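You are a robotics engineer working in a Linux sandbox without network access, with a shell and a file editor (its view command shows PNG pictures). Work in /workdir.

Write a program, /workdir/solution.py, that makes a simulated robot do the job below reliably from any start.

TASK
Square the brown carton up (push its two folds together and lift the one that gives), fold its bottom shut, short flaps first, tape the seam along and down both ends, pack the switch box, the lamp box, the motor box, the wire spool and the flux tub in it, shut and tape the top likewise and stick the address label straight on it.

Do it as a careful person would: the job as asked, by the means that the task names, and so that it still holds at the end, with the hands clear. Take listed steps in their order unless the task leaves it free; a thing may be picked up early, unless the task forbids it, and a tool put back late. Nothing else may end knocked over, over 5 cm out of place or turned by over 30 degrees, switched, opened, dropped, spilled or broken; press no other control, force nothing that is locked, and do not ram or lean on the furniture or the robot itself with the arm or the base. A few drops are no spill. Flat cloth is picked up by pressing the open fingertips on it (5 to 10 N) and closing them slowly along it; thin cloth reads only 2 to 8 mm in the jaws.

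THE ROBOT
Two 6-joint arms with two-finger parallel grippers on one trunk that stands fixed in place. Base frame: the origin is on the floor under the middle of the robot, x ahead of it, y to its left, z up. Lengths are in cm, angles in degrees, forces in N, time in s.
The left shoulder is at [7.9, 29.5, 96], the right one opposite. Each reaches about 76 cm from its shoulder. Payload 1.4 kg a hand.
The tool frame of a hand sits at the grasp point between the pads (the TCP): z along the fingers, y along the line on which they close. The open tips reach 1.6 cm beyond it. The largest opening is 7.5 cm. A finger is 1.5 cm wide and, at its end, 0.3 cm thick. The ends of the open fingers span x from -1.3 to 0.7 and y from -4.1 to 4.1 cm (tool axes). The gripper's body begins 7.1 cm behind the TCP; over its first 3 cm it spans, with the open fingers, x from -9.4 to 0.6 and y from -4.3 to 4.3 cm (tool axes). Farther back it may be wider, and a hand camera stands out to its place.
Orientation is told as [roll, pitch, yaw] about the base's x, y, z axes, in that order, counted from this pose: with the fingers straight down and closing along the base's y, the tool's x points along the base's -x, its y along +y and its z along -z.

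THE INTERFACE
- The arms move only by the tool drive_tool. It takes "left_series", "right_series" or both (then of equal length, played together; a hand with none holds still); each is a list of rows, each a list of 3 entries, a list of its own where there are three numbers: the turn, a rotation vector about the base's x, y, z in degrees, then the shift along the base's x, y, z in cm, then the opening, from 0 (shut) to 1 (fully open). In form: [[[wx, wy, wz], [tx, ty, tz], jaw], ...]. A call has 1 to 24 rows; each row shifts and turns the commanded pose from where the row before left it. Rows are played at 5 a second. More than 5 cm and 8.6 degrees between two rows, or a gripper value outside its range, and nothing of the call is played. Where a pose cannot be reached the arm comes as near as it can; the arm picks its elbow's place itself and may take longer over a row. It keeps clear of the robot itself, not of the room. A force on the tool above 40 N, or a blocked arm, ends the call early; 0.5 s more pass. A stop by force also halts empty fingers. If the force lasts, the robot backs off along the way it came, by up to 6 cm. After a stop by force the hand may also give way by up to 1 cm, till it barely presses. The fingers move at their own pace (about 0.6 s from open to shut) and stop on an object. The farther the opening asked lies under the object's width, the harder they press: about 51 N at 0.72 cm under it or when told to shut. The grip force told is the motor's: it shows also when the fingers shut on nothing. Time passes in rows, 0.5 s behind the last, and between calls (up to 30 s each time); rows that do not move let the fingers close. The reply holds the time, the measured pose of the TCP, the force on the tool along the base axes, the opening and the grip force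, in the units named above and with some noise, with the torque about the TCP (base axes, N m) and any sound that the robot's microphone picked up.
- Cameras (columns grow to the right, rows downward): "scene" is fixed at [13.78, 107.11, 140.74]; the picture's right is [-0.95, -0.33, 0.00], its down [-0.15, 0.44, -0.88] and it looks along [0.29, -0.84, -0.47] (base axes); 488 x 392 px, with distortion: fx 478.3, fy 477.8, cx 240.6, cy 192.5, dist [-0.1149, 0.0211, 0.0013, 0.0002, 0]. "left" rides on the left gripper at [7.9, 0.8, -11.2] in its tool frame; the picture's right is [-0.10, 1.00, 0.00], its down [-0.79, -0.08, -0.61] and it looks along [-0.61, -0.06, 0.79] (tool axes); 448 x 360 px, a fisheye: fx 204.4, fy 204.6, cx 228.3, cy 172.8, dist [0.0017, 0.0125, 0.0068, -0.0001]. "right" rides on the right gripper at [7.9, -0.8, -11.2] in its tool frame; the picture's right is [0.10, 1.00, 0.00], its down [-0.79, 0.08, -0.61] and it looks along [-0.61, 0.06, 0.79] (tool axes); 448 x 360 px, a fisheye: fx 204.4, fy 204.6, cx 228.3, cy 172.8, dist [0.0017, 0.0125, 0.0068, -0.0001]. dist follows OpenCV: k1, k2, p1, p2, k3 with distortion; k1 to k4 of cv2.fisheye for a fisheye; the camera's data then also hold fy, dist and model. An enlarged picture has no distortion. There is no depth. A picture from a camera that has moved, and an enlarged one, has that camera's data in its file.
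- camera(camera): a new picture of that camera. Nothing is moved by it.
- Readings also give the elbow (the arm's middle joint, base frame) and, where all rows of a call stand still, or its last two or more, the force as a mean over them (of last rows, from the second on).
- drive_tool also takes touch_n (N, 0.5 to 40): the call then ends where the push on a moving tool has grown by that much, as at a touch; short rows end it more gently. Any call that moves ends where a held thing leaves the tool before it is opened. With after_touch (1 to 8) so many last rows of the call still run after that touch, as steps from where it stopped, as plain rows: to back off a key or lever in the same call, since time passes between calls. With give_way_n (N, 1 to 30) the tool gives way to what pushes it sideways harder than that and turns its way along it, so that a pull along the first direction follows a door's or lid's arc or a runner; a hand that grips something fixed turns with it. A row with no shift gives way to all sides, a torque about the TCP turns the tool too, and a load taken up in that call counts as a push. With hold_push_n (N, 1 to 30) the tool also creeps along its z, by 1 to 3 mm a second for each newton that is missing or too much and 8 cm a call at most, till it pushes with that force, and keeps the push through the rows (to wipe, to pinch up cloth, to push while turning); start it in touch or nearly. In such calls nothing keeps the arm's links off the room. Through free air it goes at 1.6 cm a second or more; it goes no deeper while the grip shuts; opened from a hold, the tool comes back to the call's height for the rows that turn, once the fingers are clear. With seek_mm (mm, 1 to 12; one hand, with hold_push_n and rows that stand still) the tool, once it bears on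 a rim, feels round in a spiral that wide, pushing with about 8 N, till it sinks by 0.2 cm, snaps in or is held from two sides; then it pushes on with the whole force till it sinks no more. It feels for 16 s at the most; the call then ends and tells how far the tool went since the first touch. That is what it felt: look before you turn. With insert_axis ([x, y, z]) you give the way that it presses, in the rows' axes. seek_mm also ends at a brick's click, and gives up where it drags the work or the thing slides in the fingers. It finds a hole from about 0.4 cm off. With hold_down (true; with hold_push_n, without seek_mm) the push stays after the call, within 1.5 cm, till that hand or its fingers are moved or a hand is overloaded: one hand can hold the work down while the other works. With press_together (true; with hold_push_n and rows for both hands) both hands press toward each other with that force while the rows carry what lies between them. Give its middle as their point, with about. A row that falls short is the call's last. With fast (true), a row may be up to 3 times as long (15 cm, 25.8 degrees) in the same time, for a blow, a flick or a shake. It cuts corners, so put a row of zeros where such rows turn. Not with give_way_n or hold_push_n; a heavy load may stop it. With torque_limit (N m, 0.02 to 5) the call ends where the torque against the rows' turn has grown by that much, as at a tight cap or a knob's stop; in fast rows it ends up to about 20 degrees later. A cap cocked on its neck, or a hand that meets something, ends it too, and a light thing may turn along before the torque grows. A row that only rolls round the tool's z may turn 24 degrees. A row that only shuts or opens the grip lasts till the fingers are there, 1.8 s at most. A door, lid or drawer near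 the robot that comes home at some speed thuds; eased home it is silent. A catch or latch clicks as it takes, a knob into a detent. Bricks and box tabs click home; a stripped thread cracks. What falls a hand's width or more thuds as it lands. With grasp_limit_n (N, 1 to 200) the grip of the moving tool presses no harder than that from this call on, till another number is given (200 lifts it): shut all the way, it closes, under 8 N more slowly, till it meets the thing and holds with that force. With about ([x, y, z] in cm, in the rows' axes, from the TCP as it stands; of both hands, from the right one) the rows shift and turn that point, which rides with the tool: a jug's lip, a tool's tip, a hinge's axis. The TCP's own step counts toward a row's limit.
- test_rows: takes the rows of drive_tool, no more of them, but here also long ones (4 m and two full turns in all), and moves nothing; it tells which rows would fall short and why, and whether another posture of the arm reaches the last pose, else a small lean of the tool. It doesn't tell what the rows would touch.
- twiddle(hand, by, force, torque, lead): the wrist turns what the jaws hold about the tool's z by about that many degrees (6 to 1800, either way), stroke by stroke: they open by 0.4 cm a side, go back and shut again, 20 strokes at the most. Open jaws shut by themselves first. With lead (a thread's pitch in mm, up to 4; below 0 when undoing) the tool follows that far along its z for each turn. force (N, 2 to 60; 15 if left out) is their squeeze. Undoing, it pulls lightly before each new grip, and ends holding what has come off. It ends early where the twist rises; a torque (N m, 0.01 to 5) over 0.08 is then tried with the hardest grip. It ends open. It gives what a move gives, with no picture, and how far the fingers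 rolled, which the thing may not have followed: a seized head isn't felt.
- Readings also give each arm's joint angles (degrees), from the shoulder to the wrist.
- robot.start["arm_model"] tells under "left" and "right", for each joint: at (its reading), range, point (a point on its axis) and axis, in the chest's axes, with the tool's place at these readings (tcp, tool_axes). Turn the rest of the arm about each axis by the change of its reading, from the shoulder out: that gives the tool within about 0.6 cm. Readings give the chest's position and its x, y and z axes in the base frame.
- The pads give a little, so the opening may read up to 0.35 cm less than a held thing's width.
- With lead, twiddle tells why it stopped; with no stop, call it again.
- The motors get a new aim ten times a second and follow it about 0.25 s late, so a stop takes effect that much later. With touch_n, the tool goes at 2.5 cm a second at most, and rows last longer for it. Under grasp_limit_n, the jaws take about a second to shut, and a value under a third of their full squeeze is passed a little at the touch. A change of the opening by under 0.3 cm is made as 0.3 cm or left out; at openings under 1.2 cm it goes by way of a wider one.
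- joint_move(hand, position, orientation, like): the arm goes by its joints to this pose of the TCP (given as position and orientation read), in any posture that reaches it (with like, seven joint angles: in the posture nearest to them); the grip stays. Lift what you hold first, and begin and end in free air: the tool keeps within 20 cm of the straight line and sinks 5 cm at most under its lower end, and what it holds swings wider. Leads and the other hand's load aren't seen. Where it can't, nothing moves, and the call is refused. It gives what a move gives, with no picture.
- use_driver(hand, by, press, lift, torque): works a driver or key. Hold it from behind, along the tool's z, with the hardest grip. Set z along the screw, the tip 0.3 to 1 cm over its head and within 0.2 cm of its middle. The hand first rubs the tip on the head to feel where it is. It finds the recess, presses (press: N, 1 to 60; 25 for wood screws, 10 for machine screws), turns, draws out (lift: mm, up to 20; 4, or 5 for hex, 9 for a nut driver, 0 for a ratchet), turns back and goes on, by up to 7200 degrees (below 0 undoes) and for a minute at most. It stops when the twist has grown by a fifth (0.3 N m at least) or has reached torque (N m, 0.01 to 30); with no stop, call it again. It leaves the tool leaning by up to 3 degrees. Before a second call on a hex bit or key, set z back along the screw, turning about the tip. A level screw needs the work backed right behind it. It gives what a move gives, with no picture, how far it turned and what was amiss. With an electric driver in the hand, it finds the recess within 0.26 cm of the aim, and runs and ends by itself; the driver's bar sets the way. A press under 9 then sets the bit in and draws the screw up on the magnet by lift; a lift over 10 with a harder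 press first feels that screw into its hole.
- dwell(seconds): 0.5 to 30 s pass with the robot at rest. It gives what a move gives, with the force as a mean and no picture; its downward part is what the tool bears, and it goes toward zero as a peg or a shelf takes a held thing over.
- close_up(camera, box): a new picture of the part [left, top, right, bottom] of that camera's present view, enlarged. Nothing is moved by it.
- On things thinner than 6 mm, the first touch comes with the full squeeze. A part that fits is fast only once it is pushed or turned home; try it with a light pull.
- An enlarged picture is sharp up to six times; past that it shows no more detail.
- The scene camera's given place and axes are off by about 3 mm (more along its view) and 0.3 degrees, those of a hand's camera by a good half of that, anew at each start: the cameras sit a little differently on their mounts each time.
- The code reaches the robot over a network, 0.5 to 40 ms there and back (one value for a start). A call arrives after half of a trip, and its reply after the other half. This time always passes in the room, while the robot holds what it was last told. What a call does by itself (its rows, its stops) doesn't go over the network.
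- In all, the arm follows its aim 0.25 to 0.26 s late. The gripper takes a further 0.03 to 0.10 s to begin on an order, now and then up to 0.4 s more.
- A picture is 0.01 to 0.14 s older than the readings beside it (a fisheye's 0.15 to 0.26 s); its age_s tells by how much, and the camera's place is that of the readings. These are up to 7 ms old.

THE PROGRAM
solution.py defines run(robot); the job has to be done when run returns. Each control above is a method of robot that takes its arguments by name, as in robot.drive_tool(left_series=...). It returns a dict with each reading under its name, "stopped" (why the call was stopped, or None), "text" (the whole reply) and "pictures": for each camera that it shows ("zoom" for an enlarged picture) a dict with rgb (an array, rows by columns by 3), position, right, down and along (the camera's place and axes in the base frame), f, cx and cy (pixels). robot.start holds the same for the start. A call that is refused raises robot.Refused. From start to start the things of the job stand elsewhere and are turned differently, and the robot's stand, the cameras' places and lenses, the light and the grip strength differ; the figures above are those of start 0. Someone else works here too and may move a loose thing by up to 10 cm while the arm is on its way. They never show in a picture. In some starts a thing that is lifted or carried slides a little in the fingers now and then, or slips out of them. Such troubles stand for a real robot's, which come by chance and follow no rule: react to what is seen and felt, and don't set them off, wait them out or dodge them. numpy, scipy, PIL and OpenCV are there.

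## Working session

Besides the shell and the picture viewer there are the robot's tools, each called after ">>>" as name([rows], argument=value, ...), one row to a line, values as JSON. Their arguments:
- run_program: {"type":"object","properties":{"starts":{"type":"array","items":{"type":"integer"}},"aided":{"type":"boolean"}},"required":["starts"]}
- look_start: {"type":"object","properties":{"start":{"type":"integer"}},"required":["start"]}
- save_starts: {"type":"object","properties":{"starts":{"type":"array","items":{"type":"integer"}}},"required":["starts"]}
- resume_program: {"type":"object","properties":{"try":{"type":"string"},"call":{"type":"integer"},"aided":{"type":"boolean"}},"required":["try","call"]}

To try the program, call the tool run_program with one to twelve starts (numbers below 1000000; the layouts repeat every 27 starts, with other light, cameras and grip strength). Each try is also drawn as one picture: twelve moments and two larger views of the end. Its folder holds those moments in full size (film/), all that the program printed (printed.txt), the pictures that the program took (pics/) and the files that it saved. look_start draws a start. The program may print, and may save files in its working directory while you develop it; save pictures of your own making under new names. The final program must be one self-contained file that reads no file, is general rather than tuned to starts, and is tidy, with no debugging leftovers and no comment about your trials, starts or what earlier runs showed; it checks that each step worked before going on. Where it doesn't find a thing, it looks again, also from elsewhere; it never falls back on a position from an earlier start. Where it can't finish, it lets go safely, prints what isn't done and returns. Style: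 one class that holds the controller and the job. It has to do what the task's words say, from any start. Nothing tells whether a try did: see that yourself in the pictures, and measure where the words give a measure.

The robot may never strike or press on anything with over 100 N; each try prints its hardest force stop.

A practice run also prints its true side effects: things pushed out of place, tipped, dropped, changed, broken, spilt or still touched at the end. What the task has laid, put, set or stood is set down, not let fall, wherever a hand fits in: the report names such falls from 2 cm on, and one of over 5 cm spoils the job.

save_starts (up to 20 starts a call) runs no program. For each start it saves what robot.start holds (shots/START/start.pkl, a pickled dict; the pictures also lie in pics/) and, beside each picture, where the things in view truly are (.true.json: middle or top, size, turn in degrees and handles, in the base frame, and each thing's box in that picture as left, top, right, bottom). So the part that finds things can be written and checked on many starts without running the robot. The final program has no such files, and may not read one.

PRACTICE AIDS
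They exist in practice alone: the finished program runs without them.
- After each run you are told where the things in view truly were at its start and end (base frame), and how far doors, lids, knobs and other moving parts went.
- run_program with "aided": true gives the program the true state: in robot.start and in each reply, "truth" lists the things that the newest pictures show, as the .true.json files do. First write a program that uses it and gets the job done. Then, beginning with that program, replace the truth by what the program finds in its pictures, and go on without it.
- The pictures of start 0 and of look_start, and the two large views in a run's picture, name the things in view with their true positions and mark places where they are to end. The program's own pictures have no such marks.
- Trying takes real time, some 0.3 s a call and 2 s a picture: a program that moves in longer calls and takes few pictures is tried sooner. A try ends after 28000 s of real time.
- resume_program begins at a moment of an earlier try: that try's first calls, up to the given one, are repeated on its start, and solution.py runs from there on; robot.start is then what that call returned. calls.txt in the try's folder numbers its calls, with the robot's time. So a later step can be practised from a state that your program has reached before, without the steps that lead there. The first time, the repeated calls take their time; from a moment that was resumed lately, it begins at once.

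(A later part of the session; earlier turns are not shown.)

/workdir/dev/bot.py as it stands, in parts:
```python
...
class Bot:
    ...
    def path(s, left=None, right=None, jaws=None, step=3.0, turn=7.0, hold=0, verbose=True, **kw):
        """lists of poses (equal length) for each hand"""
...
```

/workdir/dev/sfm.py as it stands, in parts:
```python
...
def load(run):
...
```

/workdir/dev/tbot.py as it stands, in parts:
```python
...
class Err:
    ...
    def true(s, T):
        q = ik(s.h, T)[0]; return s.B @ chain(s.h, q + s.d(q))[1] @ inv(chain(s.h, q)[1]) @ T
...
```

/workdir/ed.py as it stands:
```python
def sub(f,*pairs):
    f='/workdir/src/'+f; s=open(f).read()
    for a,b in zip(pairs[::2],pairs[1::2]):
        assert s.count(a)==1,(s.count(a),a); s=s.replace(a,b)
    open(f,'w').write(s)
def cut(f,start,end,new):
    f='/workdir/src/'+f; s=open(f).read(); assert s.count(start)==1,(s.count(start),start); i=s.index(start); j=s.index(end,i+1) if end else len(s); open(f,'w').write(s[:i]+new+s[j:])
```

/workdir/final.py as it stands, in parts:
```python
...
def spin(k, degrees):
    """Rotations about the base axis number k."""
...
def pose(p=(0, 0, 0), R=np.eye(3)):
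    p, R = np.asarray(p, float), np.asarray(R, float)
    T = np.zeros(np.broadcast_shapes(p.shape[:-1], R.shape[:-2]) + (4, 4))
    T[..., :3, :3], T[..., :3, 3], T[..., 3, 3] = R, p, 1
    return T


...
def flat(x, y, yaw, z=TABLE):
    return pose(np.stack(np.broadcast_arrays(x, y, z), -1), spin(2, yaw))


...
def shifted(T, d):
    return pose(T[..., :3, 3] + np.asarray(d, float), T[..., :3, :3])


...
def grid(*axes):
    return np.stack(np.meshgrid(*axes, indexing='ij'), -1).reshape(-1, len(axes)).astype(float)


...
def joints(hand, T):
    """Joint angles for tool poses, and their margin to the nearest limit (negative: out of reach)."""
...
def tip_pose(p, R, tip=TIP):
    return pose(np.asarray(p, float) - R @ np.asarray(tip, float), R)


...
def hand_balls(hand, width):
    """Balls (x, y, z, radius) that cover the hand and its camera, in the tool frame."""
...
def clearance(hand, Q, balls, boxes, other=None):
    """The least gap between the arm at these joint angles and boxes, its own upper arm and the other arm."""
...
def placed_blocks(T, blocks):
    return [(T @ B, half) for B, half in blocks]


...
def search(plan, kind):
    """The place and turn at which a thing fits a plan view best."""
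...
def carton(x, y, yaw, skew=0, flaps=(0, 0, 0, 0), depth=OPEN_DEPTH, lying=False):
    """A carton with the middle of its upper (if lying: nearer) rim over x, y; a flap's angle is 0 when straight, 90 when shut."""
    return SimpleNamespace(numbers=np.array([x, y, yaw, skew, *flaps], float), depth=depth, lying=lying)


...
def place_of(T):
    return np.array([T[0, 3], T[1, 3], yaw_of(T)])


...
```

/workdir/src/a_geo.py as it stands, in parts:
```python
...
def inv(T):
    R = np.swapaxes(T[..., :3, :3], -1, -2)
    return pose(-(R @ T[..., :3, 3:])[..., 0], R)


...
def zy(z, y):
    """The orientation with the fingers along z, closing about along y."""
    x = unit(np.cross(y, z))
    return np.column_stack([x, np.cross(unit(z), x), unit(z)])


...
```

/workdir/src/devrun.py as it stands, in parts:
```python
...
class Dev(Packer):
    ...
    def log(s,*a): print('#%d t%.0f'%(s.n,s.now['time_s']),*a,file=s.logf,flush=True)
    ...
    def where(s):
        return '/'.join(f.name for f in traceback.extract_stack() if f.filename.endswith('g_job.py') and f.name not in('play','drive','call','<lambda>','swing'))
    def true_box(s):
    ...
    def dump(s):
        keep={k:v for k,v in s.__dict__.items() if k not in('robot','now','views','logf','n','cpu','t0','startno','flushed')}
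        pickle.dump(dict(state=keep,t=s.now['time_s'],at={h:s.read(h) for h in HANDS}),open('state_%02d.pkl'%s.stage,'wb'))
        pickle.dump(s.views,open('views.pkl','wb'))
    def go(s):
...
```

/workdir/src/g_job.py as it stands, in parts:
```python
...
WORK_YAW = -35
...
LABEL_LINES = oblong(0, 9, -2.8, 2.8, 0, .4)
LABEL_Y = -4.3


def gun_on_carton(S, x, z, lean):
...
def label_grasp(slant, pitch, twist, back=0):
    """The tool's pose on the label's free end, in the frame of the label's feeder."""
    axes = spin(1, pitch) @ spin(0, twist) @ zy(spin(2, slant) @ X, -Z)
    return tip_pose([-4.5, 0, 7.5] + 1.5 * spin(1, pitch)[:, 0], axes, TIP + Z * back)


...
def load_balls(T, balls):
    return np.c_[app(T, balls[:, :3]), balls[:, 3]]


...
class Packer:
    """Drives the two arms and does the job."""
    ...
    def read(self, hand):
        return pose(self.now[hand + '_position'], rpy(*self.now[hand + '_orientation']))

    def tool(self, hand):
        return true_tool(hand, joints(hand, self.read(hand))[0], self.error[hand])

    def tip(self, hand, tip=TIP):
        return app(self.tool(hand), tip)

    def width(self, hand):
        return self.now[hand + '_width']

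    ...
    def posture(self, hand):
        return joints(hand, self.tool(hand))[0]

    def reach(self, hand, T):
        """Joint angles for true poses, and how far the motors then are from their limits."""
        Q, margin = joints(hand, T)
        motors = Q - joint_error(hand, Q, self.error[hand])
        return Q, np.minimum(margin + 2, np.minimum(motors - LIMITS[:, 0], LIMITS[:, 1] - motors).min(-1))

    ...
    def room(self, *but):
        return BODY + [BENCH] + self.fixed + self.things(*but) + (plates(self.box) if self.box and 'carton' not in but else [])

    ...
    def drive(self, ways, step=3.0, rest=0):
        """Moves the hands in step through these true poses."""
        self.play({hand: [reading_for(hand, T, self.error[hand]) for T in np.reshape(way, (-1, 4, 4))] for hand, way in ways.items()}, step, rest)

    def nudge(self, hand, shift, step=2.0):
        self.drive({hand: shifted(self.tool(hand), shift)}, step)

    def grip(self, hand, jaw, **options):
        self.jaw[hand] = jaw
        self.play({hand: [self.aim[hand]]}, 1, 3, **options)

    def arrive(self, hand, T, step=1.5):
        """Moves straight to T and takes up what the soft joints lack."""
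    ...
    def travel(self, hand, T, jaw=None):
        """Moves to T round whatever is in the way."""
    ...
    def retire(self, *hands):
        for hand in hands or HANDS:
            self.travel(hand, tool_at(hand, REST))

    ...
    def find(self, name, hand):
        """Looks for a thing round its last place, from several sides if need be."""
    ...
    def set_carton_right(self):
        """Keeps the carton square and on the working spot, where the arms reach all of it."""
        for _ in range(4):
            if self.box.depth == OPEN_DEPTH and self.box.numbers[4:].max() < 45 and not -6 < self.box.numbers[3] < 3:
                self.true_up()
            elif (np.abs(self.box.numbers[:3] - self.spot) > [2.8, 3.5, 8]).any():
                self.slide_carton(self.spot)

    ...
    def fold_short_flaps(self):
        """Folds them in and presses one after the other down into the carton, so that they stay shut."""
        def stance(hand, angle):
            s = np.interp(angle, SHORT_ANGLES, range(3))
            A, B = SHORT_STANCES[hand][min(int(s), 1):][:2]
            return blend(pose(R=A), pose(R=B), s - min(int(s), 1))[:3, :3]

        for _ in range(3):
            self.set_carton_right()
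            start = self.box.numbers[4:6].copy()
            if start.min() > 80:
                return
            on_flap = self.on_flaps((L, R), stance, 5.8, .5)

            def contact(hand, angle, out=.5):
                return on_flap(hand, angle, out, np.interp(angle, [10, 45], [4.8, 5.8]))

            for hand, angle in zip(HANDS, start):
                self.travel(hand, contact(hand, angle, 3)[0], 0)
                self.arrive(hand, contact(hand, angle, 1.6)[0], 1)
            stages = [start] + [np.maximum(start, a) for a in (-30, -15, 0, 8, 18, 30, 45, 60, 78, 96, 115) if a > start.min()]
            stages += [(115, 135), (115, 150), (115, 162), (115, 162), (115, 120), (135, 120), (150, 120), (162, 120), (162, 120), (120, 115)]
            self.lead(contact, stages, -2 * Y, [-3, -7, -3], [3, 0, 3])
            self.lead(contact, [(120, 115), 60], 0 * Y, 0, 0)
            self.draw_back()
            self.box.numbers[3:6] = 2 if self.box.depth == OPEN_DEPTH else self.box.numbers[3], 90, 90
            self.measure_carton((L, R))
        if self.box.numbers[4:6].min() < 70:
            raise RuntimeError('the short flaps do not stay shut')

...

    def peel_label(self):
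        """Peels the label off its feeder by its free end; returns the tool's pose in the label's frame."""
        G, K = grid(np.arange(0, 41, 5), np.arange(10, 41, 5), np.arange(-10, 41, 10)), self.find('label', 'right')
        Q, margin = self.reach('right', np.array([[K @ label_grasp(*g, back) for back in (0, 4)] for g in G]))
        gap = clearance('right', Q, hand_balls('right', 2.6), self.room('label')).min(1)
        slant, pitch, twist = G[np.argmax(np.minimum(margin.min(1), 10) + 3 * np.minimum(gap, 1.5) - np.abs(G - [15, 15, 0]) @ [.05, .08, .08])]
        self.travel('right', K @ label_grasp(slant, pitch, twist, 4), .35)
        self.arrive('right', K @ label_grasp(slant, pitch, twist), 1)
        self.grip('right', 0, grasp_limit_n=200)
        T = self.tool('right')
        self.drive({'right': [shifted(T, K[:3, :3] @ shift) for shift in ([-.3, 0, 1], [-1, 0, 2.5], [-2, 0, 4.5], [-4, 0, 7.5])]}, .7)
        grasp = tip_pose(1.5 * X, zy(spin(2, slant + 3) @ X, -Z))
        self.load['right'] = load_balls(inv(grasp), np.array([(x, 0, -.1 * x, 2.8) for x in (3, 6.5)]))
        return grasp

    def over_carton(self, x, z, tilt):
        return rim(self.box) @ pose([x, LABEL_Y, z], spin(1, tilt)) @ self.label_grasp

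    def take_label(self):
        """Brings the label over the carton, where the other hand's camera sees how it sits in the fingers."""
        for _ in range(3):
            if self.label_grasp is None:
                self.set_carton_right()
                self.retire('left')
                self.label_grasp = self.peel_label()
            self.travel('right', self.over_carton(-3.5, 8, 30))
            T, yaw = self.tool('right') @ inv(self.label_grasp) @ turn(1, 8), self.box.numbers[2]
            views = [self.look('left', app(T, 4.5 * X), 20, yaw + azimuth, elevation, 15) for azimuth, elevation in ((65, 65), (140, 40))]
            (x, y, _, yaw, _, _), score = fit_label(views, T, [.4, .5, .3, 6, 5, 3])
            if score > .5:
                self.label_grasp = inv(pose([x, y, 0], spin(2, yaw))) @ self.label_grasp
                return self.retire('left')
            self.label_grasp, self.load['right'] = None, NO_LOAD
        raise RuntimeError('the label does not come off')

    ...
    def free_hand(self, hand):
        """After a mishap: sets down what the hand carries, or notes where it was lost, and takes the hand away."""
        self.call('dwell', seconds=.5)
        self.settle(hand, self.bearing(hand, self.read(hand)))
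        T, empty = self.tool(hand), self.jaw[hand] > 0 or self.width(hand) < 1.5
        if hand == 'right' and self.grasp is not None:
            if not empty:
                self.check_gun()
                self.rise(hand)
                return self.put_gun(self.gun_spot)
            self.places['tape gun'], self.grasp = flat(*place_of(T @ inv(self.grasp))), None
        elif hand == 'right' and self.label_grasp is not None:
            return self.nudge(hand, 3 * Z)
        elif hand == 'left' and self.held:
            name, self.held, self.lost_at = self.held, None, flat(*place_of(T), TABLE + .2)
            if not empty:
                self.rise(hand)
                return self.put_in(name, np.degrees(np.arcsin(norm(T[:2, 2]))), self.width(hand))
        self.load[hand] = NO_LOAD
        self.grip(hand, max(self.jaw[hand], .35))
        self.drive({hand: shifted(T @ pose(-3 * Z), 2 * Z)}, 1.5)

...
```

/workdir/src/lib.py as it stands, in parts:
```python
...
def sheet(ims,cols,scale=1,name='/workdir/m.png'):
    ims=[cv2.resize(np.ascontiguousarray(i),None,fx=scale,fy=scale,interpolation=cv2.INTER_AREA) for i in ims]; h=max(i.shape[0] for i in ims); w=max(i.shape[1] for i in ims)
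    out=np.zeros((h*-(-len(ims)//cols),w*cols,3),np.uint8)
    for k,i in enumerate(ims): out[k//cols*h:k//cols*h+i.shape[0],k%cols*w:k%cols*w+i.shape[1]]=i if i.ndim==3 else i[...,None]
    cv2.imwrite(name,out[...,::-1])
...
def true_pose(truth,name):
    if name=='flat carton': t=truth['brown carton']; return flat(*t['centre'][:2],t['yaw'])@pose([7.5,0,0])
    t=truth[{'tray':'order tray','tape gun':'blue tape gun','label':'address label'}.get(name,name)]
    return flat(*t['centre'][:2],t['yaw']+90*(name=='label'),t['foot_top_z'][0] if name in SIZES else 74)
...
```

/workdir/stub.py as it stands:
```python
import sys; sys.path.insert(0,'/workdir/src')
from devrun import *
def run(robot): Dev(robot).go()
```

View /workdir/m.png

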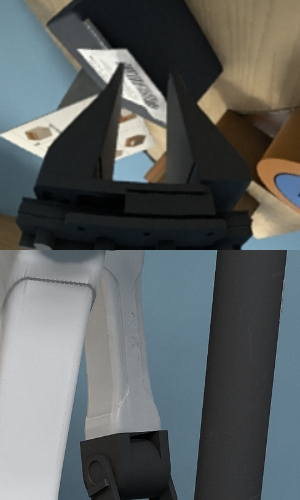

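```bash
cd /workdir; export OMP_NUM_THREADS=1 OPENBLAS_NUM_THREADS=1; cat fk.sh; cat fake.py | head -60; ls shots | tr '\n' ' '; grep -h "found label" runs/106*/log.txt runs/099*/log.txt | awk '{print $5,$6,$7,$8}' | tr '\n' ';'
```

```text
#!/bin/bash
export OMP_NUM_THREADS=1 OPENBLAS_NUM_THREADS=1
echo 0 2 5 6 7 8 9 13 14 21 23 25 | tr ' ' '\n' | xargs -P2 -I{} sh -c 'python fake.py {} >/dev/null 2>/tmp/fake_err{}.txt'
for n in 0 2 5 6 7 8 9 13 14 21 23 25; do echo -n "$n "; grep -h "$1\|FAILED" /tmp/fake_start$n/log.txt | cut -c1-130 | head -3; tail -1 /tmp/fake_err$n.txt; done
"""kinematic stand-in for the robot, to catch slips of the pen"""
import sys; sys.path.insert(0,'/workdir/src')
from devrun import *
import lib
n=int(sys.argv[1]); os.makedirs('/tmp/fake_start%d'%n,exist_ok=True); os.chdir('/tmp/fake_start%d'%n)
V,truth=balanced(n); found={**pickle.load(open('/workdir/found0.pkl','rb')),**pickle.load(open('/workdir/found1.pkl','rb'))}[n]
lib.loaded=lambda h,T,*l: T
lib.fit_carton=lambda v,b,*a:(b,.8); lib.search_carton=lambda v,b,w:[b]; lib.evidence=lambda v,b:50; lib.tape_shown=lambda v,b:np.ones(3); lib.fit_label=lambda *a:(np.zeros(6),1)
class Fake:
    def __init__(s): s.T={h:tool_at(h,REST) for h in HANDS}; s.w={h:0 for h in HANDS}; s.t=0; s.start=s.reply()
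    def reply(s):
        r=dict(time_s=s.t,stopped=None,text='heard: rip, snap')
        for h in HANDS: r[h+'_position']=s.T[h][:3,3]; r[h+'_orientation']=Rotation.from_matrix(s.T[h][:3,:3]@DOWN).as_euler('xyz',degrees=True); r[h+'_width']=s.w[h]
        return r
    Refused=KeyError
    def dwell(s,seconds): s.t+=seconds; return s.reply()
    def drive_tool(s,**k):
        for h in HANDS:
            for w,t,j in k.get(h+'_series',[]):
                assert norm(w)<8.6 and norm(t)<5 and 0<=j<=1
                s.T[h]=pose(s.T[h][:3,3]+t,rmat(w)@s.T[h][:3,:3]); s.w[h]=max(j*7.5,getattr(s,'obj',{}).get(h,0))
        s.t+=.5+.2*max(len(k.get(h+'_series',[])) for h in HANDS); return s.reply()
class FDev(Dev):
    def flush(s): pass
    def see(s,h): s.pics=getattr(s,'pics',0)+1
    def look(s,h,t,far,az=0,el=90,lee=25):
        Dev.look(s,h,t,far,az,el,lee); d=(s.tool(h)@s.mount[h])[:3,3]-t; s.log('  looked',h,s.where()[8:],'%.0f %.0f %.0f want'%(norm(d),np.degrees(np.arctan2(d[1],d[0])),np.degrees(np.arcsin(unit(d)[2]))),round(far),round(az),el)
    def check_gun(s): pass
    def in_carton(s,name):
        S=rim(s.box)
        if name=='lamp box':
            for el in (90,105): s.look('left', app(S, -9 * Z), 32, yaw_of(S), el, 8)
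        return True
    def measure_carton(s,*a,**k): return Packer.measure_carton(s,*a,**k)
    def find(s,name,hand): s.look(hand,app(s.places[name],Z*THINGS[name].level),22+.6*norm(THINGS[name].lines[:,:2]).max()); return s.places[name]
    def still_there(s,name,hand): s.robot.obj={hand:2.6 if name=='tape gun' else s.plan_pick(name)[2]}; return True
    def grip(s,h,j,**k):
        Dev.grip(s,h,j,**k); 
        if j>0: s.robot.obj={}
    def survey(s):
        s.error=pickle.load(open('/workdir/runs/076_start%d/err.pkl'%n,'rb')); s.mount={v.hand:v.mount for v in V}; s.edge,end=bench_edges(V); s.fixed=[block(-50,150,end-20,end,0,200)]
        s.places={k:found[k] if k=='board' else true_pose(truth,k) for k in THINGS}; s.fixed.append(block(s.edge,120,s.places['tray'][1,3]+19,120,74,83)); s.gun_home=s.places['tape gun']; s.share_out_bench()
    def push_folds(s):
        tip=s.tip; s.tip=lambda h,t=TIP: tip(h,t)+[0,SIDE[h]*.9,0]; r=Dev.push_folds(s); del s.tip; return r
    def drive(s,ways,*a,**k):
        Dev.drive(s,ways,*a,**k)
        for h in ways:
            B=s.balls(h); B=B[(B[:,2]<-1)|(np.arange(len(B))>=len(B)-len(s.load[h]))]; Q=joints(h,np.reshape(ways[h],(-1,4,4)))[0]
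            g=clearance(h,Q,B,BODY+s.fixed+s.things('flat carton','tape gun','label',*(SLOTS if 'pack' in s.where() else []),'tray'),None).min(); o=ball_gap(*s.arm(h),*s.arm(OTHER[h]))
            if g<.8 or o<1: s.log('  close',h,s.where(),'%.1f other %.1f'%(g,o))
d=FDev(Fake()); d.go(); print('pics',d.pics); print(open('log.txt').read() if len(sys.argv)>2 else '')
0 1 10 11 12 13 14 15 16 17 18 19 2 20 21 22 23 24 25 26 3 4 5 6 7 8 9 [ 57.8 -36.8 18.9];[ 49.9 -39.4 21.8];[ 57.8 -33.9 3.4];[ 54.2 -31.8 19.7];[ 41.7 -44.3 24.9];[ 47.8 -44.3 134.;[ 47.8 -44.3 134.1];[ 47.8 -44.3 134.;[ 52.3 -38.4 16.8];[ 45.4 -40. -28.3];[ 60.5 -36.2 2.9];[ 49.1 -31. 5.4];[ 48.9 -37.7 -17.7];[ 46.7 -45. 3.4];[ 49.5 -48.7 14.8];[ 47. -41.7 -29.2];[ 40.5 -37.5 20.9];
```

```bash
cd /workdir; export OMP_NUM_THREADS=1 OPENBLAS_NUM_THREADS=1; cat > t.py <<'E'
import sys; sys.path.insert(0,'/workdir/src')
from lib import *
import io
def truth(n):
    t={}
    for f in glob.glob('shots/%d/**/*.true.json'%n,recursive=True):
        d=json.load(open(f)); d=d if isinstance(d,list) else d.get('things',d)
        for x in d: t[x['name']]=x
    return t
LAB={}
for n in range(27):
    t=truth(n)
    if 'address label' in t: LAB[n]=true_pose(t,'label')
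for f in glob.glob('runs/*/log.txt'):
    n=int(re.findall(r'start(\d+)',f)[0])%27; m=re.search(r'found label \[(.*?)\]',open(f).read())
    if m and n not in LAB: LAB[n]=flat(*map(float,m.group(1).split()))
for f in glob.glob('runs/*/state_01.pkl'):
    n=int(re.findall(r'start(\d+)',f)[0])%27
    if n not in LAB: LAB[n]=pickle.load(open(f,'rb'))['state']['places']['label']
pickle.dump(LAB,open('lab27.pkl','wb'))
def lg(slant,pitch,twist,back=0,fam=1):
    axes = spin(1, pitch) @ spin(0, twist) @ zy(spin(2, slant) @ X, -Z*fam)
    return tip_pose([-4.5, 0, 7.5] + 1.5 * spin(1, pitch)[:, 0], axes, TIP + Z * back)
def best(K,G,fam):
    Q,m=joints('right',np.array([[K@lg(*g,b,fam) for b in(0,4)]+[shifted(K@lg(*g,0,fam),K[:3,:3]@[-4,0,7.5])] for g in G]))
    gap=clearance('right',Q,hand_balls('right',2.6),BODY+[BENCH]).min(1)
    k=np.argmax(np.minimum(m.min(1),10)+3*np.minimum(gap,1.5)-np.abs(G-[15*(fam>0),15,0])@[.05,.08,.08]); return '%s m%.0f g%.1f'%(G[k].astype(int),m[k].min(),gap[k])
for n,K in sorted(LAB.items()):
    print(n,place_of(K).round(),best(K,grid(np.arange(0,41,5),np.arange(10,41,5),np.arange(-10,41,10)),1),'|',best(K,grid(np.arange(-40,41,5),np.arange(0,41,5),np.arange(-10,41,10)),1),'|',best(K,grid(np.arange(-40,41,5),np.arange(0,41,5),np.arange(-40,41,10)),-1))
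S=rim(carton(43,0,-35,0,depth=SHUT_DEPTH))
for fam in(1,-1):
  for dyaw in (0,15,30):
    S=rim(carton(43,0,-35+dyaw,0,depth=SHUT_DEPTH))
    print(fam,dyaw,[(sl,round(joints('right',np.array([S@pose([x,LABEL_Y,z],spin(1,t))@tip_pose(1.5*X,zy(spin(2,sl+3)@X,-Z*fam)) for x,z,t in((-3.5,8,30),(-4.3,1.1,22),(-7.3,1.1,22))]))[1].min())) for sl in range(-40,41,10)])
E
python t.py
```

```text
0 [ 52. -51.  -7.] [15 15  0] m11 g4.8 | [15 15  0] m11 g4.8 | [ 0 15  0] m10 g4.7
1 [ 60. -36.   3.] [20 15  0] m12 g5.0 | [20 15  0] m12 g5.0 | [ 5 15  0] m12 g4.9
2 [ 49. -31.   5.] [25 25  0] m11 g5.2 | [25 25  0] m11 g5.2 | [ 5 25  0] m12 g5.3
3 [ 49. -37. -18.] [ 0 25  0] m12 g5.3 | [ 0 25  0] m12 g5.3 | [ 0 35  0] m12 g5.3
4 [ 47. -45.   3.] [15 20 10] m10 g4.1 | [15 20 10] m10 g4.1 | [ 5 15  0] m14 g2.6
5 [ 49. -49.  15.] [ 0 15 10] m10 g4.4 | [ 0 15 10] m10 g4.4 | [ 0 15  0] m23 g5.1
6 [ 47. -42. -29.] [ 5 25  0] m11 g5.3 | [ 5 25  0] m11 g5.3 | [-10  30   0] m10 g5.2
7 [ 48. -52.  -2.] [15 15 10] m10 g2.5 | [15 15 10] m10 g2.5 | [ 0 15  0] m15 g2.8
8 [ 41. -38.  21.] [ 0 35 30] m10 g5.3 | [ 0 35 30] m10 g5.3 | [ 0 15  0] m17 g1.8
9 [ 54. -43.  33.] [ 0 10 20] m14 g4.7 | [-5 10 10] m11 g4.7 | [ 0 15  0] m17 g5.1
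10 [ 58. -36.  19.] [15 10  0] m12 g4.4 | [15 10  0] m12 g4.4 | [ 0 15  0] m23 g5.1
11 [ 50. -39.  22.] [ 5 15 10] m10 g5.0 | [ 5 15 10] m10 g5.0 | [ 0 15  0] m25 g5.1
12 [ 58. -34.   3.] [15 20  0] m14 g5.3 | [15 20  0] m14 g5.3 | [ 0 20  0] m14 g5.3
13 [ 54. -32.  20.] [ 5 20  0] m12 g5.3 | [ 5 20  0] m12 g5.3 | [ 0 15  0] m12 g5.1
14 [ 42. -44.  25.] [ 0 10 40] m0 g2.4 | [-10  15  30] m10 g2.9 | [ 0 15  0] m13 g3.2
15 [ 52. -38.  17.] [15 15 10] m13 g4.8 | [15 15 10] m13 g4.8 | [ 0 15  0] m18 g5.1
16 [ 55. -42. -13.] [15 25  0] m20 g5.3 | [15 25  0] m20 g5.3 | [ 0 25  0] m20 g5.3
17 [ 45. -40. -28.] [ 0 25  0] m10 g5.3 | [ 0 25  0] m10 g5.3 | [-5 40  0] m11 g5.2
18 [ 57. -41. -11.] [15 20  0] m10 g5.3 | [15 20  0] m10 g5.3 | [ 0 20  0] m10 g5.3
19 [ 48. -33.   0.] [20 30  0] m10 g5.2 | [20 30  0] m10 g5.2 | [ 5 25  0] m10 g5.3
20 [ 44. -46. -23.] [15 40  0] m11 g5.2 | [15 40  0] m11 g5.2 | [20 25  0] m13 g3.1
21 [ 55. -30. -19.] [10 20  0] m10 g5.3 | [10 20  0] m10 g5.3 | [-5 20  0] m12 g5.3
22 [ 64. -36. -10.] [15 20  0] m20 g5.3 | [15 20  0] m20 g5.3 | [ 5 15  0] m11 g4.9
23 [ 60. -30. -33.] [15 15  0] m17 g5.1 | [15 15  0] m17 g5.1 | [ 0 15  0] m10 g5.1
24 [ 61. -37.   5.] [15 15  0] m11 g5.1 | [15 15  0] m11 g5.1 | [ 0 15  0] m12 g5.1
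25 [ 48. -34.  26.] [ 0 20 10] m10 g5.1 | [ 0 20 10] m10 g5.1 | [ 0 15  0] m18 g5.1
26 [ 59. -40.  -3.] [15 20  0] m18 g5.3 | [15 20  0] m18 g5.3 | [ 0 20  0] m18 g5.3
1 0 [(-40, -52), (-30, -46), (-20, -39), (-10, -26), (0, 10), (10, 19), (20, 20), (30, 25), (40, 33)]
1 15 [(-40, -45), (-30, -36), (-20, -2), (-10, 20), (0, 21), (10, 24), (20, 31), (30, 31), (40, 16)]
1 30 [(-40, -19), (-30, 15), (-20, 19), (-10, 22), (0, 29), (10, 33), (20, 25), (30, 17), (40, 5)]
-1 0 [(-40, -57), (-30, -50), (-20, -25), (-10, -36), (0, -52), (10, -55), (20, -40), (30, -20), (40, -10)]
-1 15 [(-40, -34), (-30, -35), (-20, -50), (-10, -61), (0, -47), (10, -23), (20, -9), (30, -2), (40, -3)]
-1 30 [(-40, -45), (-30, -58), (-20, -51), (-10, -24), (0, -7), (10, 2), (20, 7), (30, 1), (40, -4)]
```

```bash
cd /workdir; export OMP_NUM_THREADS=1 OPENBLAS_NUM_THREADS=1; cat > t.py <<'E'
import sys; sys.path.insert(0,'/workdir/src')
from lib import *
LAB=pickle.load(open('lab27.pkl','rb'))
def best(K,G,boxes):
    Q,m=joints('right',np.array([[K@label_grasp(*g,b) for b in(0,4)]+[shifted(K@label_grasp(*g),K[:3,:3]@[-2,0,7.5])] for g in G]))
    gap=clearance('right',Q,hand_balls('right',2.6),BODY+[BENCH]+boxes).min(1)
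    k=np.argmax(np.minimum(m.min(1),8)+3*np.minimum(gap,1.5)-np.abs(G-[15,15,0])@[.05,.08,.08]-((G[:,1]-15)**2+G[:,2]**2)/150-1.5*(G[:,0]<0)); return '%s m%.0f g%.1f %s'%(G[k].astype(int),m[k].min(),gap[k],Q[k,0].round())
ST={}
for f in sorted(glob.glob('runs/*/state_01.pkl')): ST[int(re.findall(r'start(\d+)',f)[0])%27]=pickle.load(open(f,'rb'))['state']
for n,K in sorted(LAB.items()):
    b=placed_blocks(ST[n]['gun_spot'],THINGS['tape gun'].blocks)+ST[n]['fixed'] if n in ST else []
    print(n,place_of(K).round(),best(K,grid(np.arange(-30,41,5),np.arange(5,41,5),np.arange(-10,31,5)),b),place_of(ST[n]['gun_spot']) if n in ST else '')
E
python t.py
```

```text
0 [ 52. -51.  -7.] [15 20  0] m11 g-0.0 [ -37.   42.  139.  -65.   47. -104.] [ 39.9 -51.  -90. ]
1 [ 60. -36.   3.] [15 30  0] m17 g1.7 [-13.  38. 129. -44.  62. -99.] [ 39.6 -37.5 -75. ]
2 [ 49. -31.   5.] [20 25  0] m10 g1.8 [-12.  35. 159. -75.  55. -99.] [  34.8  -42.  -105. ]
3 [ 49. -37. -18.] [ 5 25  0] m9 g2.0 [  3.  36. 157. -77. 104. -81.] [ 36.6 -46.5 -90. ]
4 [ 47. -45.   3.] [ 5 25  5] m11 g0.8 [ -33.   33.  157.  -69.   53. -103.] [ 29.9 -36.  -67.5]
5 [ 49. -49.  15.] [ 0 20 15] m10 g0.3 [ -41.   38.  142.  -57.   39. -102.] [  34.8  -46.5 -105. ]
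6 [ 47. -42. -29.] [ 5 25  0] m11 g-0.2 [  1.  36. 156. -75. 112. -77.] [ 33.6 -34.5 -67.5]
7 [ 48. -52.  -2.] [ 5 20  0] m8 g0.0 [ -40.   41.  148.  -72.   50. -106.] [ 35.6 -52.5 -97.5]
8 [ 41. -38.  21.] [ 0 25 20] m4 g2.0 [ -35.   25.  169.  -64.   41. -102.] [ 26.6 -45.  -90. ]
9 [ 54. -43.  33.] [-15  15   5] m9 g5.3 [ -30.   47.  138.  -72.   45. -106.] 
10 [ 58. -36.  19.] [10 15  5] m16 g1.8 [-22.  49. 134. -71.  41. -99.] [ 39.6 -48.  -97.5]
11 [ 50. -39.  22.] [ 0 20 10] m10 g0.1 [ -29.   38.  151.  -69.   44. -103.] [ 37. -42. -90.]
12 [ 58. -34.   3.] [15 30  0] m19 g1.3 [-10.  35. 137. -50.  64. -97.] [ 41.1 -37.5 -75. ]
13 [ 54. -32.  20.] [ 0 25  0] m13 g0.9 [  -9.   37.  148.  -67.   64. -103.] [ 41.8 -39.  -75. ]
14 [ 42. -44.  25.] [-15  20  20] m7 g1.1 [ -41.   29.  163.  -67.   45. -103.] [ 25.5 -42.   60. ]
15 [ 52. -38.  17.] [-25  25   5] m11 g1.5 [ -4.  40. 149. -74.  96. -94.] [ 39.6 -43.5 -82.5]
16 [ 55. -42. -13.] [20 20  0] m8 g2.2 [-19.  44. 144. -77.  64. -92.] [ 38.1 -52.5 -97.5]
17 [ 45. -40. -28.] [ 0 25  0] m10 g2.0 [  8.  35. 158. -73. 122. -73.] [  31.1  -46.5 -105. ]
18 [ 57. -41. -11.] [15 20  0] m10 g5.3 [-13.  44. 141. -74.  73. -91.] 
19 [ 48. -33.   0.] [25 25  0] m11 g5.2 [ -18.   35.  159.  -73.   49. -100.] 
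20 [ 44. -46. -23.] [30 25  0] m8 g3.2 [-38.  36. 162. -78.  47. -98.] [ 31.4 -61.5   7.5]
21 [ 55. -30. -19.] [ 0 15  0] m9 g5.1 [ 20.  49. 136. -77. 127. -78.] 
22 [ 64. -36. -10.] [15 15  0] m9 g5.1 [ -5.  52. 126. -73.  80. -89.] 
23 [ 60. -30. -33.] [15 15  0] m17 g5.1 [ 17.  52. 123. -68. 124. -76.] 
24 [ 61. -37.   5.] [15 15  0] m11 g5.1 [-16.  50. 131. -74.  55. -96.] 
25 [ 48. -34.  26.] [ 0 20 10] m10 g-0.0 [ -22.   38.  158.  -78.   46. -101.] [ 36.6 -37.5 -90. ]
26 [ 59. -40.  -3.] [20 15  0] m9 g5.0 [-20.  50. 134. -76.  53. -96.] 
```

```bash
cd /workdir; export OMP_NUM_THREADS=1 OPENBLAS_NUM_THREADS=1; cat > t.py <<'E'
from ed import *
cut('g_job.py','    def peel_label(self):','    def over_carton(','''    def plan_peel(self):
        """The feeder's pose and the slant, pitch and twist of the fingers that bend the label least."""
        G, K = grid(np.arange(-25, 41, 5), np.arange(10, 36, 5), np.arange(0, 26, 5)), self.find('label', 'right')
        holds = np.array([[label_grasp(*g), label_grasp(*g, 4), shifted(label_grasp(*g), PEEL[-2])] for g in G])
        Q, margin = self.reach('right', K @ holds)
        gap = clearance('right', Q, hand_balls('right', 2.3), self.room('label')).min(1)
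        off = np.abs(G - [15, 15, 0])
        return K, *G[np.argmax(np.minimum(margin.min(1), 8) + 3 * np.minimum(gap, 1.5) - off @ [.05, .08, .08] - off ** 2 @ [0, .004, .006] - 3 * (G[:, 0] < 0))]

    def peel_label(self):
        """Peels the label off its feeder by its free end; the carton is first turned to suit the fingers' slant."""
        self.set_carton_right()
        K, slant, pitch, twist = self.plan_peel()
        if slant < 0:
            self.spot[2] = WORK_YAW + 10 - slant
            self.set_carton_right()
        self.retire('left')
        self.travel('right', K @ label_grasp(slant, pitch, twist, 4), .3)
        self.arrive('right', K @ label_grasp(slant, pitch, twist), 1)
        self.label_grasp = tip_pose(1.5 * X, zy(spin(2, slant + 3) @ X, -Z))
        self.load['right'] = load_balls(inv(self.label_grasp), np.array([(x, 0, -.1 * x, 2.8) for x in (3, 6.5)]))
        self.grip('right', 0, grasp_limit_n=200)
        self.drive({'right': shifted(self.tool('right'), PEEL @ K[:3, :3].T)}, .7)

''')
sub('g_job.py',"""                self.set_carton_right()
                self.retire('left')
                self.label_grasp = self.peel_label()
""","""                self.peel_label()
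""","LABEL_Y = -4.3\n","LABEL_Y = -4.3\nPEEL = np.array([[-.3, 0, 1], [-1, 0, 2.5], [-2, 0, 4.5], [-4, 0, 7.5]])\n",
"return self.nudge(hand, 3 * Z)","return self.nudge(hand, 6 * Z, .7)")
sub('devrun.py',"    def still_there(","""    def plan_peel(s):
        r=Packer.plan_peel(s); s.log('  peel',r[1:]); return r
    def still_there(""")
E
python t.py; cp stub.py solution.py; grep -n "def shifted" -A4 src/a_geo.py; grep "== 18" runs/099_start35/log.txt
```

```text
85:def shifted(T, d):
86-    return pose(T[..., :3, 3] + np.asarray(d, float), T[..., :3, :3])
87-
88-
89-def blend(A, B, s):
#498 t1017 == 18 sticking the label on real 1812 cpu 141
```

>>> resume_program(try="106_start41", call=501, aided=true)

```text
start 41: the program ran to its end; ended at 1231 s after 95 calls; force stops 0; side effects: none; picture: runs/116_start41/film.png
truly, at the start (base frame, cm): brown carton middle [41.3, 12.8, 74.2], turned -93.0 degrees; switch box middle [39.5, 35.5, 75.6], turned -87.0 degrees; brown carton inside top [36.3, 13.0, 81.8], turned -93.0 degrees; lamp box middle [48.0, 39.3, 75.7], turned 2.0 degrees; motor box middle [47.5, 31.7, 76.1], turned -3.0 degrees; wire spool middle [32.0, 39.5, 75.8], turned 90.0 degrees; flux tub middle [32.2, 31.5, 76.3], turned -90.0 degrees; address label middle [41.8, -44.0, 81.5], turned -65.0 degrees; brown carton back bottom flap middle [31.2, -1.7, 75.1], turned to 0.0 degrees (shut 90.0, open 0.0); brown carton back wall middle [40.6, -2.2, 75.1], turned to 178.0 degrees (shut 90.0, open 0.0); brown carton front bottom flap middle [31.9, 13.2, 74.2], turned to 0.0 degrees (shut 90.0, open 0.0); brown carton left bottom flap middle [32.4, 16.2, 74.8], turned to 0.0 degrees (shut 90.0, open 0.0); brown carton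 left wall middle [41.4, 15.8, 74.8], turned to 2.0 degrees (shut 90.0, open 0.0); order tray middle [40.0, 35.5, 74.6], turned -90.0 degrees; brown carton back top flap middle [49.9, -2.6, 75.1], turned to 0.0 degrees (shut 90.0, open 0.0); blue tape gun middle [39.5, -21.9, 76.9], turned 0.0 degrees
truly, at the end (base frame, cm): brown carton middle [43.0, 7.8, 79.7], turned -17.0 degrees; address label middle [39.9, -3.5, 85.5], turned -108.0 degrees; label feeder middle [45.3, -42.4, 77.7], turned -65.0 degrees; order tray middle [40.0, 35.5, 74.6], turned -90.0 degrees; blue tape gun middle [37.9, -22.7, 76.9], turned 3.0 degrees; orange t-shirt middle [53.9, 59.7, 77.1], its own corners (two of the hem, then the upper outer ends) [[57.1, 60.8, 74.9], [54.5, 61.5, 74.1], [48.1, 68.3, 74.1], [56.6, 49.7, 74.2]], the middle of its top edge [49.5, 58.0, 74.2], 21% lying open; brown carton back wall middle [38.9, -7.0, 79.7], turned to 92.0 degrees (shut 90.0, open 0.0); brown carton front top flap middle [41.9, 4.2, 85.3], turned to 90.1 degrees (shut 90.0, open 0.0); brown carton back top flap middle [40.0, -3.4, 85.3], turned to 90.2 degrees (shut 90.0, open 0.0); brown carton left top flap middle [34.4, 2.6, 84.9], turned to 90.5 degrees (shut 90.0, open 0.0); brown carton left wall middle [30.7, 3.6, 79.7], turned to 88.0 degrees (shut 90.0, open 0.0)
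truly, parts that move: brown carton back bottom flap turns from 90 (shut) to 0 (open) degrees: 0 at the start, 0 to 90 on the way, 90 at the end; brown carton back wall turns from 90 (shut) to 0 (open) degrees: 178 at the start, 92 to 178 on the way, 92 at the end; brown carton front bottom flap turns from 90 (shut) to 0 (open) degrees: 0 at the start, 0 to 0 on the way, 0 at the end; brown carton left bottom flap turns from 90 (shut) to 0 (open) degrees: 0 at the start, 0 to 0 on the way, 0 at the end; brown carton left wall turns from 90 (shut) to 0 (open) degrees: 2 at the start, 2 to 88 on the way, 88 at the end; brown carton back top flap turns from 90 (shut) to 0 (open) degrees: 0 at the start, 0 to 90.3 on the way, 90.2 at the end; brown carton right top flap turns from 90 (shut) to 0 (open) degrees: 92.4 at the start, 92.1 to 92.4 on the way, 92.1 at the end; brown carton right wall turns from 90 (shut) to 0 (open) degrees: 88 at the start, 88 to 88 on the way, 88 at the end
The label sits 0 degrees off straight.
done
```

```bash
cd /workdir; cut -c1-220 runs/116*/log.txt
```

```text
#0 t1048 resume (np.float64(0.03000000000000469), '/workdir/runs/106_start41/state_18.pkl')
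#0 t1048 == 18 sticking the label on real 0 cpu 0
#2 t1051   found label [ 41.7 -44.3  24.9] off [-0.3 -0.3  0.3] -0.1 1.57
#2 t1051   peel (np.float64(-15.0), np.float64(20.0), np.float64(20.0))
#16 t1076   carton [ 41   0 -18  -2  91  92  90  90]  off [ 0.2 -0.1 -0.4 -0. ] [-1 -2  0  0] sc 0.73 ev 179/180
#28 t1110   dbg held label [  0.5   2.   -0.4 -14.5  -1.1  -1.5] 0.5 [0.01 0.01]
#30 t1115   found label [ 42.6 -43.9  25.8] off [-0.2 -0.1  0.3] -0.2 1.41
#30 t1115   peel (np.float64(-15.0), np.float64(20.0), np.float64(20.0))
#42 t1146   dbg held label [ 0.3 -0.1  0.4  4.9 -1.5 -1.8] 1.57 [0.58 0.45]
#50 t1159   beyond reach right attempt/stick_label -1 [ 68.  63.  63.  88. 155.  29.]
#51 t1161   beyond reach right attempt/stick_label/nudge -7 [ 68.  60.  58.  94. 156.  29.]
#52 t1162 == 19 pressing it down real 168 cpu 15
#74 t1197   carton [ 41   0 -17  -2  90  92  90  90]  off [ 0.1 -0.3 -0.1 -0. ] [-1 -2  0  0] sc 0.73 ev 172/172
#74 t1197   dbg held label [ 0.2  0.4 -0.  -0.5  0.  -0. ] 1.49 [0.95 0.87]
#74 t1197 == 20 putting the gun back real 228 cpu 20
#77 t1208   found tape gun [ 24.9 -41.7  56.6] off [-0.2  0.  -0. ] -0.4 1.30
#84 t1218   seat put_gun_back lean 5 [-7.6 -1.7  0. ] true axis [-0.4  0.   0. ]
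#90 t1222   seat put_gun_back lean 21 [-7.4 -1.7  0.5] true axis [-0.5 -0.1  2.5]
#93 t1227 == 21 taking the hands away real 276 cpu 24
#95 t1231 == done real 279 cpu 24
```

```bash
cd /workdir; grep -h "found label" runs/106*/log.txt runs/099*/log.txt | sed 's/.*off//' | tr '\n' ';'; grep -c "held label" runs/106*/log.txt runs/099*/log.txt | tr '\n' ' '; cat > solution.py <<'E'
import sys; sys.path.insert(0,'/workdir/src')
from devrun import *
import lib
ims=[]
class D(Dev):
    def snap(s):
        ims.append(s.robot.camera(camera='right')['pictures']['right']['rgb']); pickle.dump(ims,open('ims.pkl','wb'))
        l=s.fresh.get('address label'); s.log('label',l and (l['centre'],l['yaw'],l['tilt'],l['foot_top_z']),'tip',s.tip('right').round(1),s.posture('right').round(),s.now['right_contact_force'],s.width('right'))
    def set_carton_right(s): pass
    def arrive(s,hand,T,*a):
        s.snap()
        for b in (2.5,1.3): Dev.drive(s,{hand:T@pose(-b*Z)},1); s.snap()
        Dev.arrive(s,hand,T,*a); s.snap()
    def grip(s,hand,jaw,**k):
        Dev.grip(s,hand,jaw,**k); s.snap(); s.rows=3; s.on=1
    def call(s,control,**kw):
        r=Dev.call(s,control,**kw)
        if getattr(s,'on',0):
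            s.snap(); s.on+=1
            if r['stopped'] or s.on>3: raise SystemExit
        return r
def run(robot):
    try: D(robot).go()
    except SystemExit: pass
E
```

```text
 [-0.3 -0.3  0.1] -0.1 1.62; [-0.1 -0.1  0.3] -0.2 1.25; [ 0.  -0.2  0.1] 0.4 1.58; [ 0.1 -0.2  0. ] -0.3 1.28; [-0.2 -0.2  0.3] -0.1 1.55; [ 0.1 -0.2  0.4] 0.0 1.33; [ 0.1 -0.1  0.4] 0.1 1.34; [ 0.1 -0.1  0.4] -0.0 1.31; [-0.1 -0.2  0.2] -0.2 1.36; [ 0.1 -0.1  0.3] -0.3 1.38; [ 0.2 -0.1 -0. ] -0.1 1.27; [ 0.1 -0.3  0.2] 0.4 1.51; [ 0.2 -0.3  0.2] 0.3 1.35; [-0.1 -0.1  0.3] 0.4 1.47; [-0.1 -0.1  0.2] -0.2 1.24; [ 0.  -0.3  0.3] -0.2 1.42; [-0.1 -0.   0.2] -0.1 1.57;runs/106_start37/log.txt:2 runs/106_start38/log.txt:2 runs/106_start39/log.txt:2 runs/106_start40/log.txt:2 runs/106_start41/log.txt:0 runs/106_start42/log.txt:2 runs/106_start43/log.txt:0 runs/106_start44/log.txt:2 runs/099_start27/log.txt:0 runs/099_start28/log.txt:2 runs/099_start29/log.txt:2 runs/099_start30/log.txt:2 runs/099_start31/log.txt:2 runs/099_start32/log.txt:2 runs/099_start33/log.txt:2 runs/099_start35/log.txt:2 
```

>>> resume_program(try="106_start41", call=501, aided=true)

```text
start 41: the program ran to its end; ended at 1069 s after 20 calls; force stops 0; side effects: parcel label is still touched; picture: runs/117_start41/film.png
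truly, at the start (base frame, cm): brown carton middle [41.3, 12.8, 74.2], turned -93.0 degrees; switch box middle [39.5, 35.5, 75.6], turned -87.0 degrees; brown carton inside top [36.3, 13.0, 81.8], turned -93.0 degrees; lamp box middle [48.0, 39.3, 75.7], turned 2.0 degrees; motor box middle [47.5, 31.7, 76.1], turned -3.0 degrees; wire spool middle [32.0, 39.5, 75.8], turned 90.0 degrees; flux tub middle [32.2, 31.5, 76.3], turned -90.0 degrees; address label middle [41.8, -44.0, 81.5], turned -65.0 degrees; brown carton back bottom flap middle [31.2, -1.7, 75.1], turned to 0.0 degrees (shut 90.0, open 0.0); brown carton back wall middle [40.6, -2.2, 75.1], turned to 178.0 degrees (shut 90.0, open 0.0); brown carton front bottom flap middle [31.9, 13.2, 74.2], turned to 0.0 degrees (shut 90.0, open 0.0); brown carton left bottom flap middle [32.4, 16.2, 74.8], turned to 0.0 degrees (shut 90.0, open 0.0); brown carton left wall middle [41.4, 15.8, 74.8], turned to 2.0 degrees (shut 90.0, open 0.0); order tray middle [40.0, 35.5, 74.6], turned -90.0 degrees; brown carton back top flap middle [49.9, -2.6, 75.1], turned to 0.0 degrees (shut 90.0, open 0.0); blue tape gun middle [39.5, -21.9, 76.9], turned 0.0 degrees
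truly, at the end (base frame, cm): brown carton middle [46.1, 7.0, 79.7], turned -35.0 degrees; address label middle [40.8, -44.7, 84.2], turned -72.0 degrees; label feeder middle [45.3, -42.4, 77.7], turned -65.0 degrees; blue tape gun middle [25.0, -41.5, 76.9], turned 57.0 degrees; order tray middle [40.0, 35.5, 74.6], turned -90.0 degrees; orange t-shirt middle [53.9, 59.7, 77.1], its own corners (two of the hem, then the upper outer ends) [[57.1, 60.8, 74.9], [54.5, 61.5, 74.1], [48.1, 68.3, 74.1], [56.6, 49.7, 74.2]], the middle of its top edge [49.5, 58.0, 74.2], 21% lying open; brown carton left wall middle [33.1, 6.7, 79.7], turned to 88.0 degrees (shut 90.0, open 0.0); brown carton left top flap middle [36.3, 4.6, 84.9], turned to 90.7 degrees (shut 90.0, open 0.0); brown carton back wall middle [37.7, -5.9, 79.7], turned to 92.0 degrees (shut 90.0, open 0.0); brown carton front top flap middle [43.9, 3.9, 85.3], turned to 90.2 degrees (shut 90.0, open 0.0); brown carton back top flap middle [39.8, -2.7, 85.3], turned to 90.3 degrees (shut 90.0, open 0.0)
truly, parts that move: brown carton back bottom flap turns from 90 (shut) to 0 (open) degrees: 0 at the start, 0 to 0 on the way, 0 at the end; brown carton back wall turns from 90 (shut) to 0 (open) degrees: 178 at the start, 92 to 178 on the way, 92 at the end; brown carton front bottom flap turns from 90 (shut) to 0 (open) degrees: 0 at the start, 0 to 0 on the way, 0 at the end; brown carton left bottom flap turns from 90 (shut) to 0 (open) degrees: 0 at the start, 0 to 0 on the way, 0 at the end; brown carton left wall turns from 90 (shut) to 0 (open) degrees: 2 at the start, 2 to 88 on the way, 88 at the end; brown carton back top flap turns from 90 (shut) to 0 (open) degrees: 0 at the start, 0 to 90.3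 on the way, 90.3 at the end; brown carton right top flap turns from 90 (shut) to 0 (open) degrees: 92.4 at the start, 92.4 to 92.4 on the way, 92.4 at the end; brown carton right wall turns from 90 (shut) to 0 (open) degrees: 88 at the start, 88 to 88 on the way, 88 at the end
```

```bash
cd /workdir; cut -c1-220 runs/117*/log.txt; cat > t.py <<'E'
import sys; sys.path.insert(0,'/workdir/src')
from lib import *
I=pickle.load(open(glob.glob('runs/117*/ims.pkl')[0],'rb'))
sheet([cv2.resize(i[90:250,130:330],(300,240)) for i in I],4,1)
E
python t.py
```

```text
#0 t1048 resume (np.float64(0.03000000000000469), '/workdir/runs/106_start41/state_18.pkl')
#0 t1048 == 18 sticking the label on real 0 cpu 0
#2 t1051   found label [ 41.7 -44.2  24.9] off [-0.2 -0.2  0.3] -0.1 1.56
#2 t1051   peel (np.float64(-15.0), np.float64(20.0), np.float64(20.0))
#4 t1061 label ([41.8, -44.0, 81.5], -65.0, 0, [81.4, 81.6]) tip [ 35.4 -45.7  82.9] [ -49.   17.  168.  -55.   40. -110.] [0.1, -0.8, 1.0] 2.28
#5 t1062 label ([41.8, -44.0, 81.5], -65.0, 0, [81.4, 81.6]) tip [ 36.6 -45.4  82.3] [ -45.   21.  167.  -60.   42. -106.] [0.0, 0.0, 1.3] 2.28
#6 t1063 label ([41.8, -44.0, 81.5], -65.0, 0, [81.4, 81.6]) tip [ 37.7 -45.3  81.7] [ -43.   24.  166.  -63.   44. -104.] [-0.1, -0.2, -0.1] 2.28
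#8 t1064 label ([41.8, -44.0, 81.5], -65.0, 0, [81.4, 81.6]) tip [ 39.  -45.6  81.2] [ -41.   28.  163.  -66.   45. -102.] [0.5, 0.9, 2.1] 2.28
#9 t1066 label ([42.5, -44.9, 82.5], -71.0, 15, [81.5, 83.4]) tip [ 39.5 -45.9  82.5] [ -41.   27.  163.  -68.   45. -103.] [-2.3, -0.3, 4.5] 0.02
#10 t1067 label ([42.3, -44.6, 82.7], -72.0, 16, [81.5, 83.9]) tip [ 39.3 -45.6  83. ] [ -41.   24.  164.  -65.   45. -103.] [-1.0, -1.5, 3.0] 0.02
#11 t1068 label ([41.9, -44.4, 83.4], -72.0, 22, [81.5, 85.3]) tip [ 39.  -45.7  84.4] [ -42.   18.  165.  -60.   45. -103.] [0.3, -0.3, -1.5] 0.02
#12 t1069 label ([40.8, -44.7, 84.2], -72.0, 31, [81.6, 86.8]) tip [ 38.2 -46.1  85.9] [ -44.   11.  165.  -51.   43. -105.] [1.3, 0.3, -1.8] 0.02
```

View /workdir/m.png

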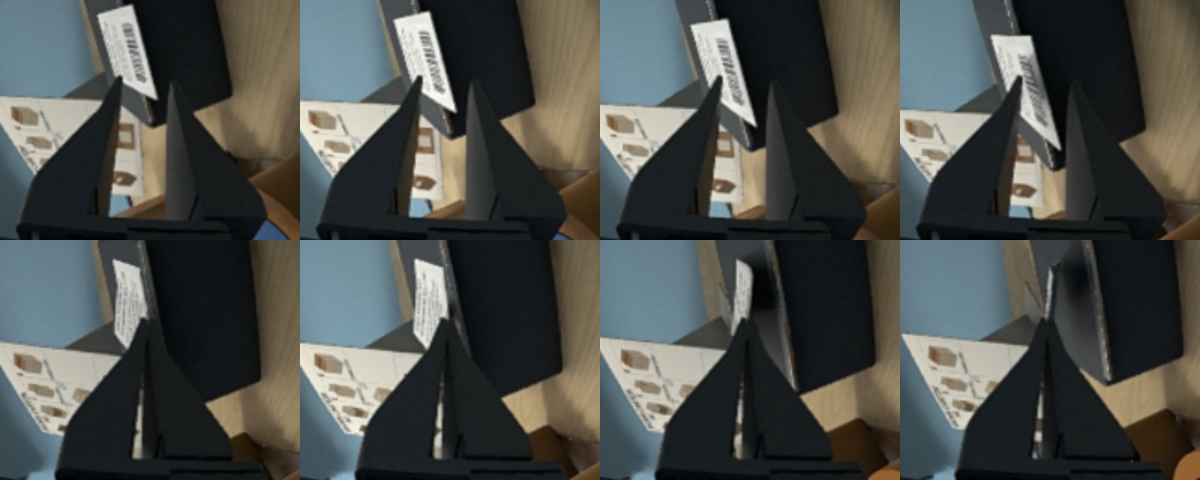

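```bash
cd /workdir; python - <<'E'
from ed import *
sub('g_job.py',"twist, 4), .3)","twist, 4), .35)","hand_balls('right', 2.3), self.room('label')","hand_balls('right', 2.6), self.room('label')",
"""        self.label_grasp = tip_pose(1.5 * X, zy(spin(2, slant + 3) @ X, -Z))
""","""        # Twisted fingers would lever the label's edge against the feeder unless they are raised first.
        self.drive({'right': shifted(K @ label_grasp(slant, pitch, twist), Z * 3 * np.sin(np.radians(twist)))}, 1)
        self.label_grasp = tip_pose(1.5 * X, zy(spin(2, slant + 3) @ X, -Z))
""")
E
sed -i 's/s.snap(); s.on+=1/s.snap(); s.on+=1/; s/    def grip(s,hand,jaw,\*\*k):/    def grip(s,hand,jaw,**k):\n        s.snap()/; s/for b in (2.5,1.3)/for b in ()/' solution.py
```

```text
(no output)
```

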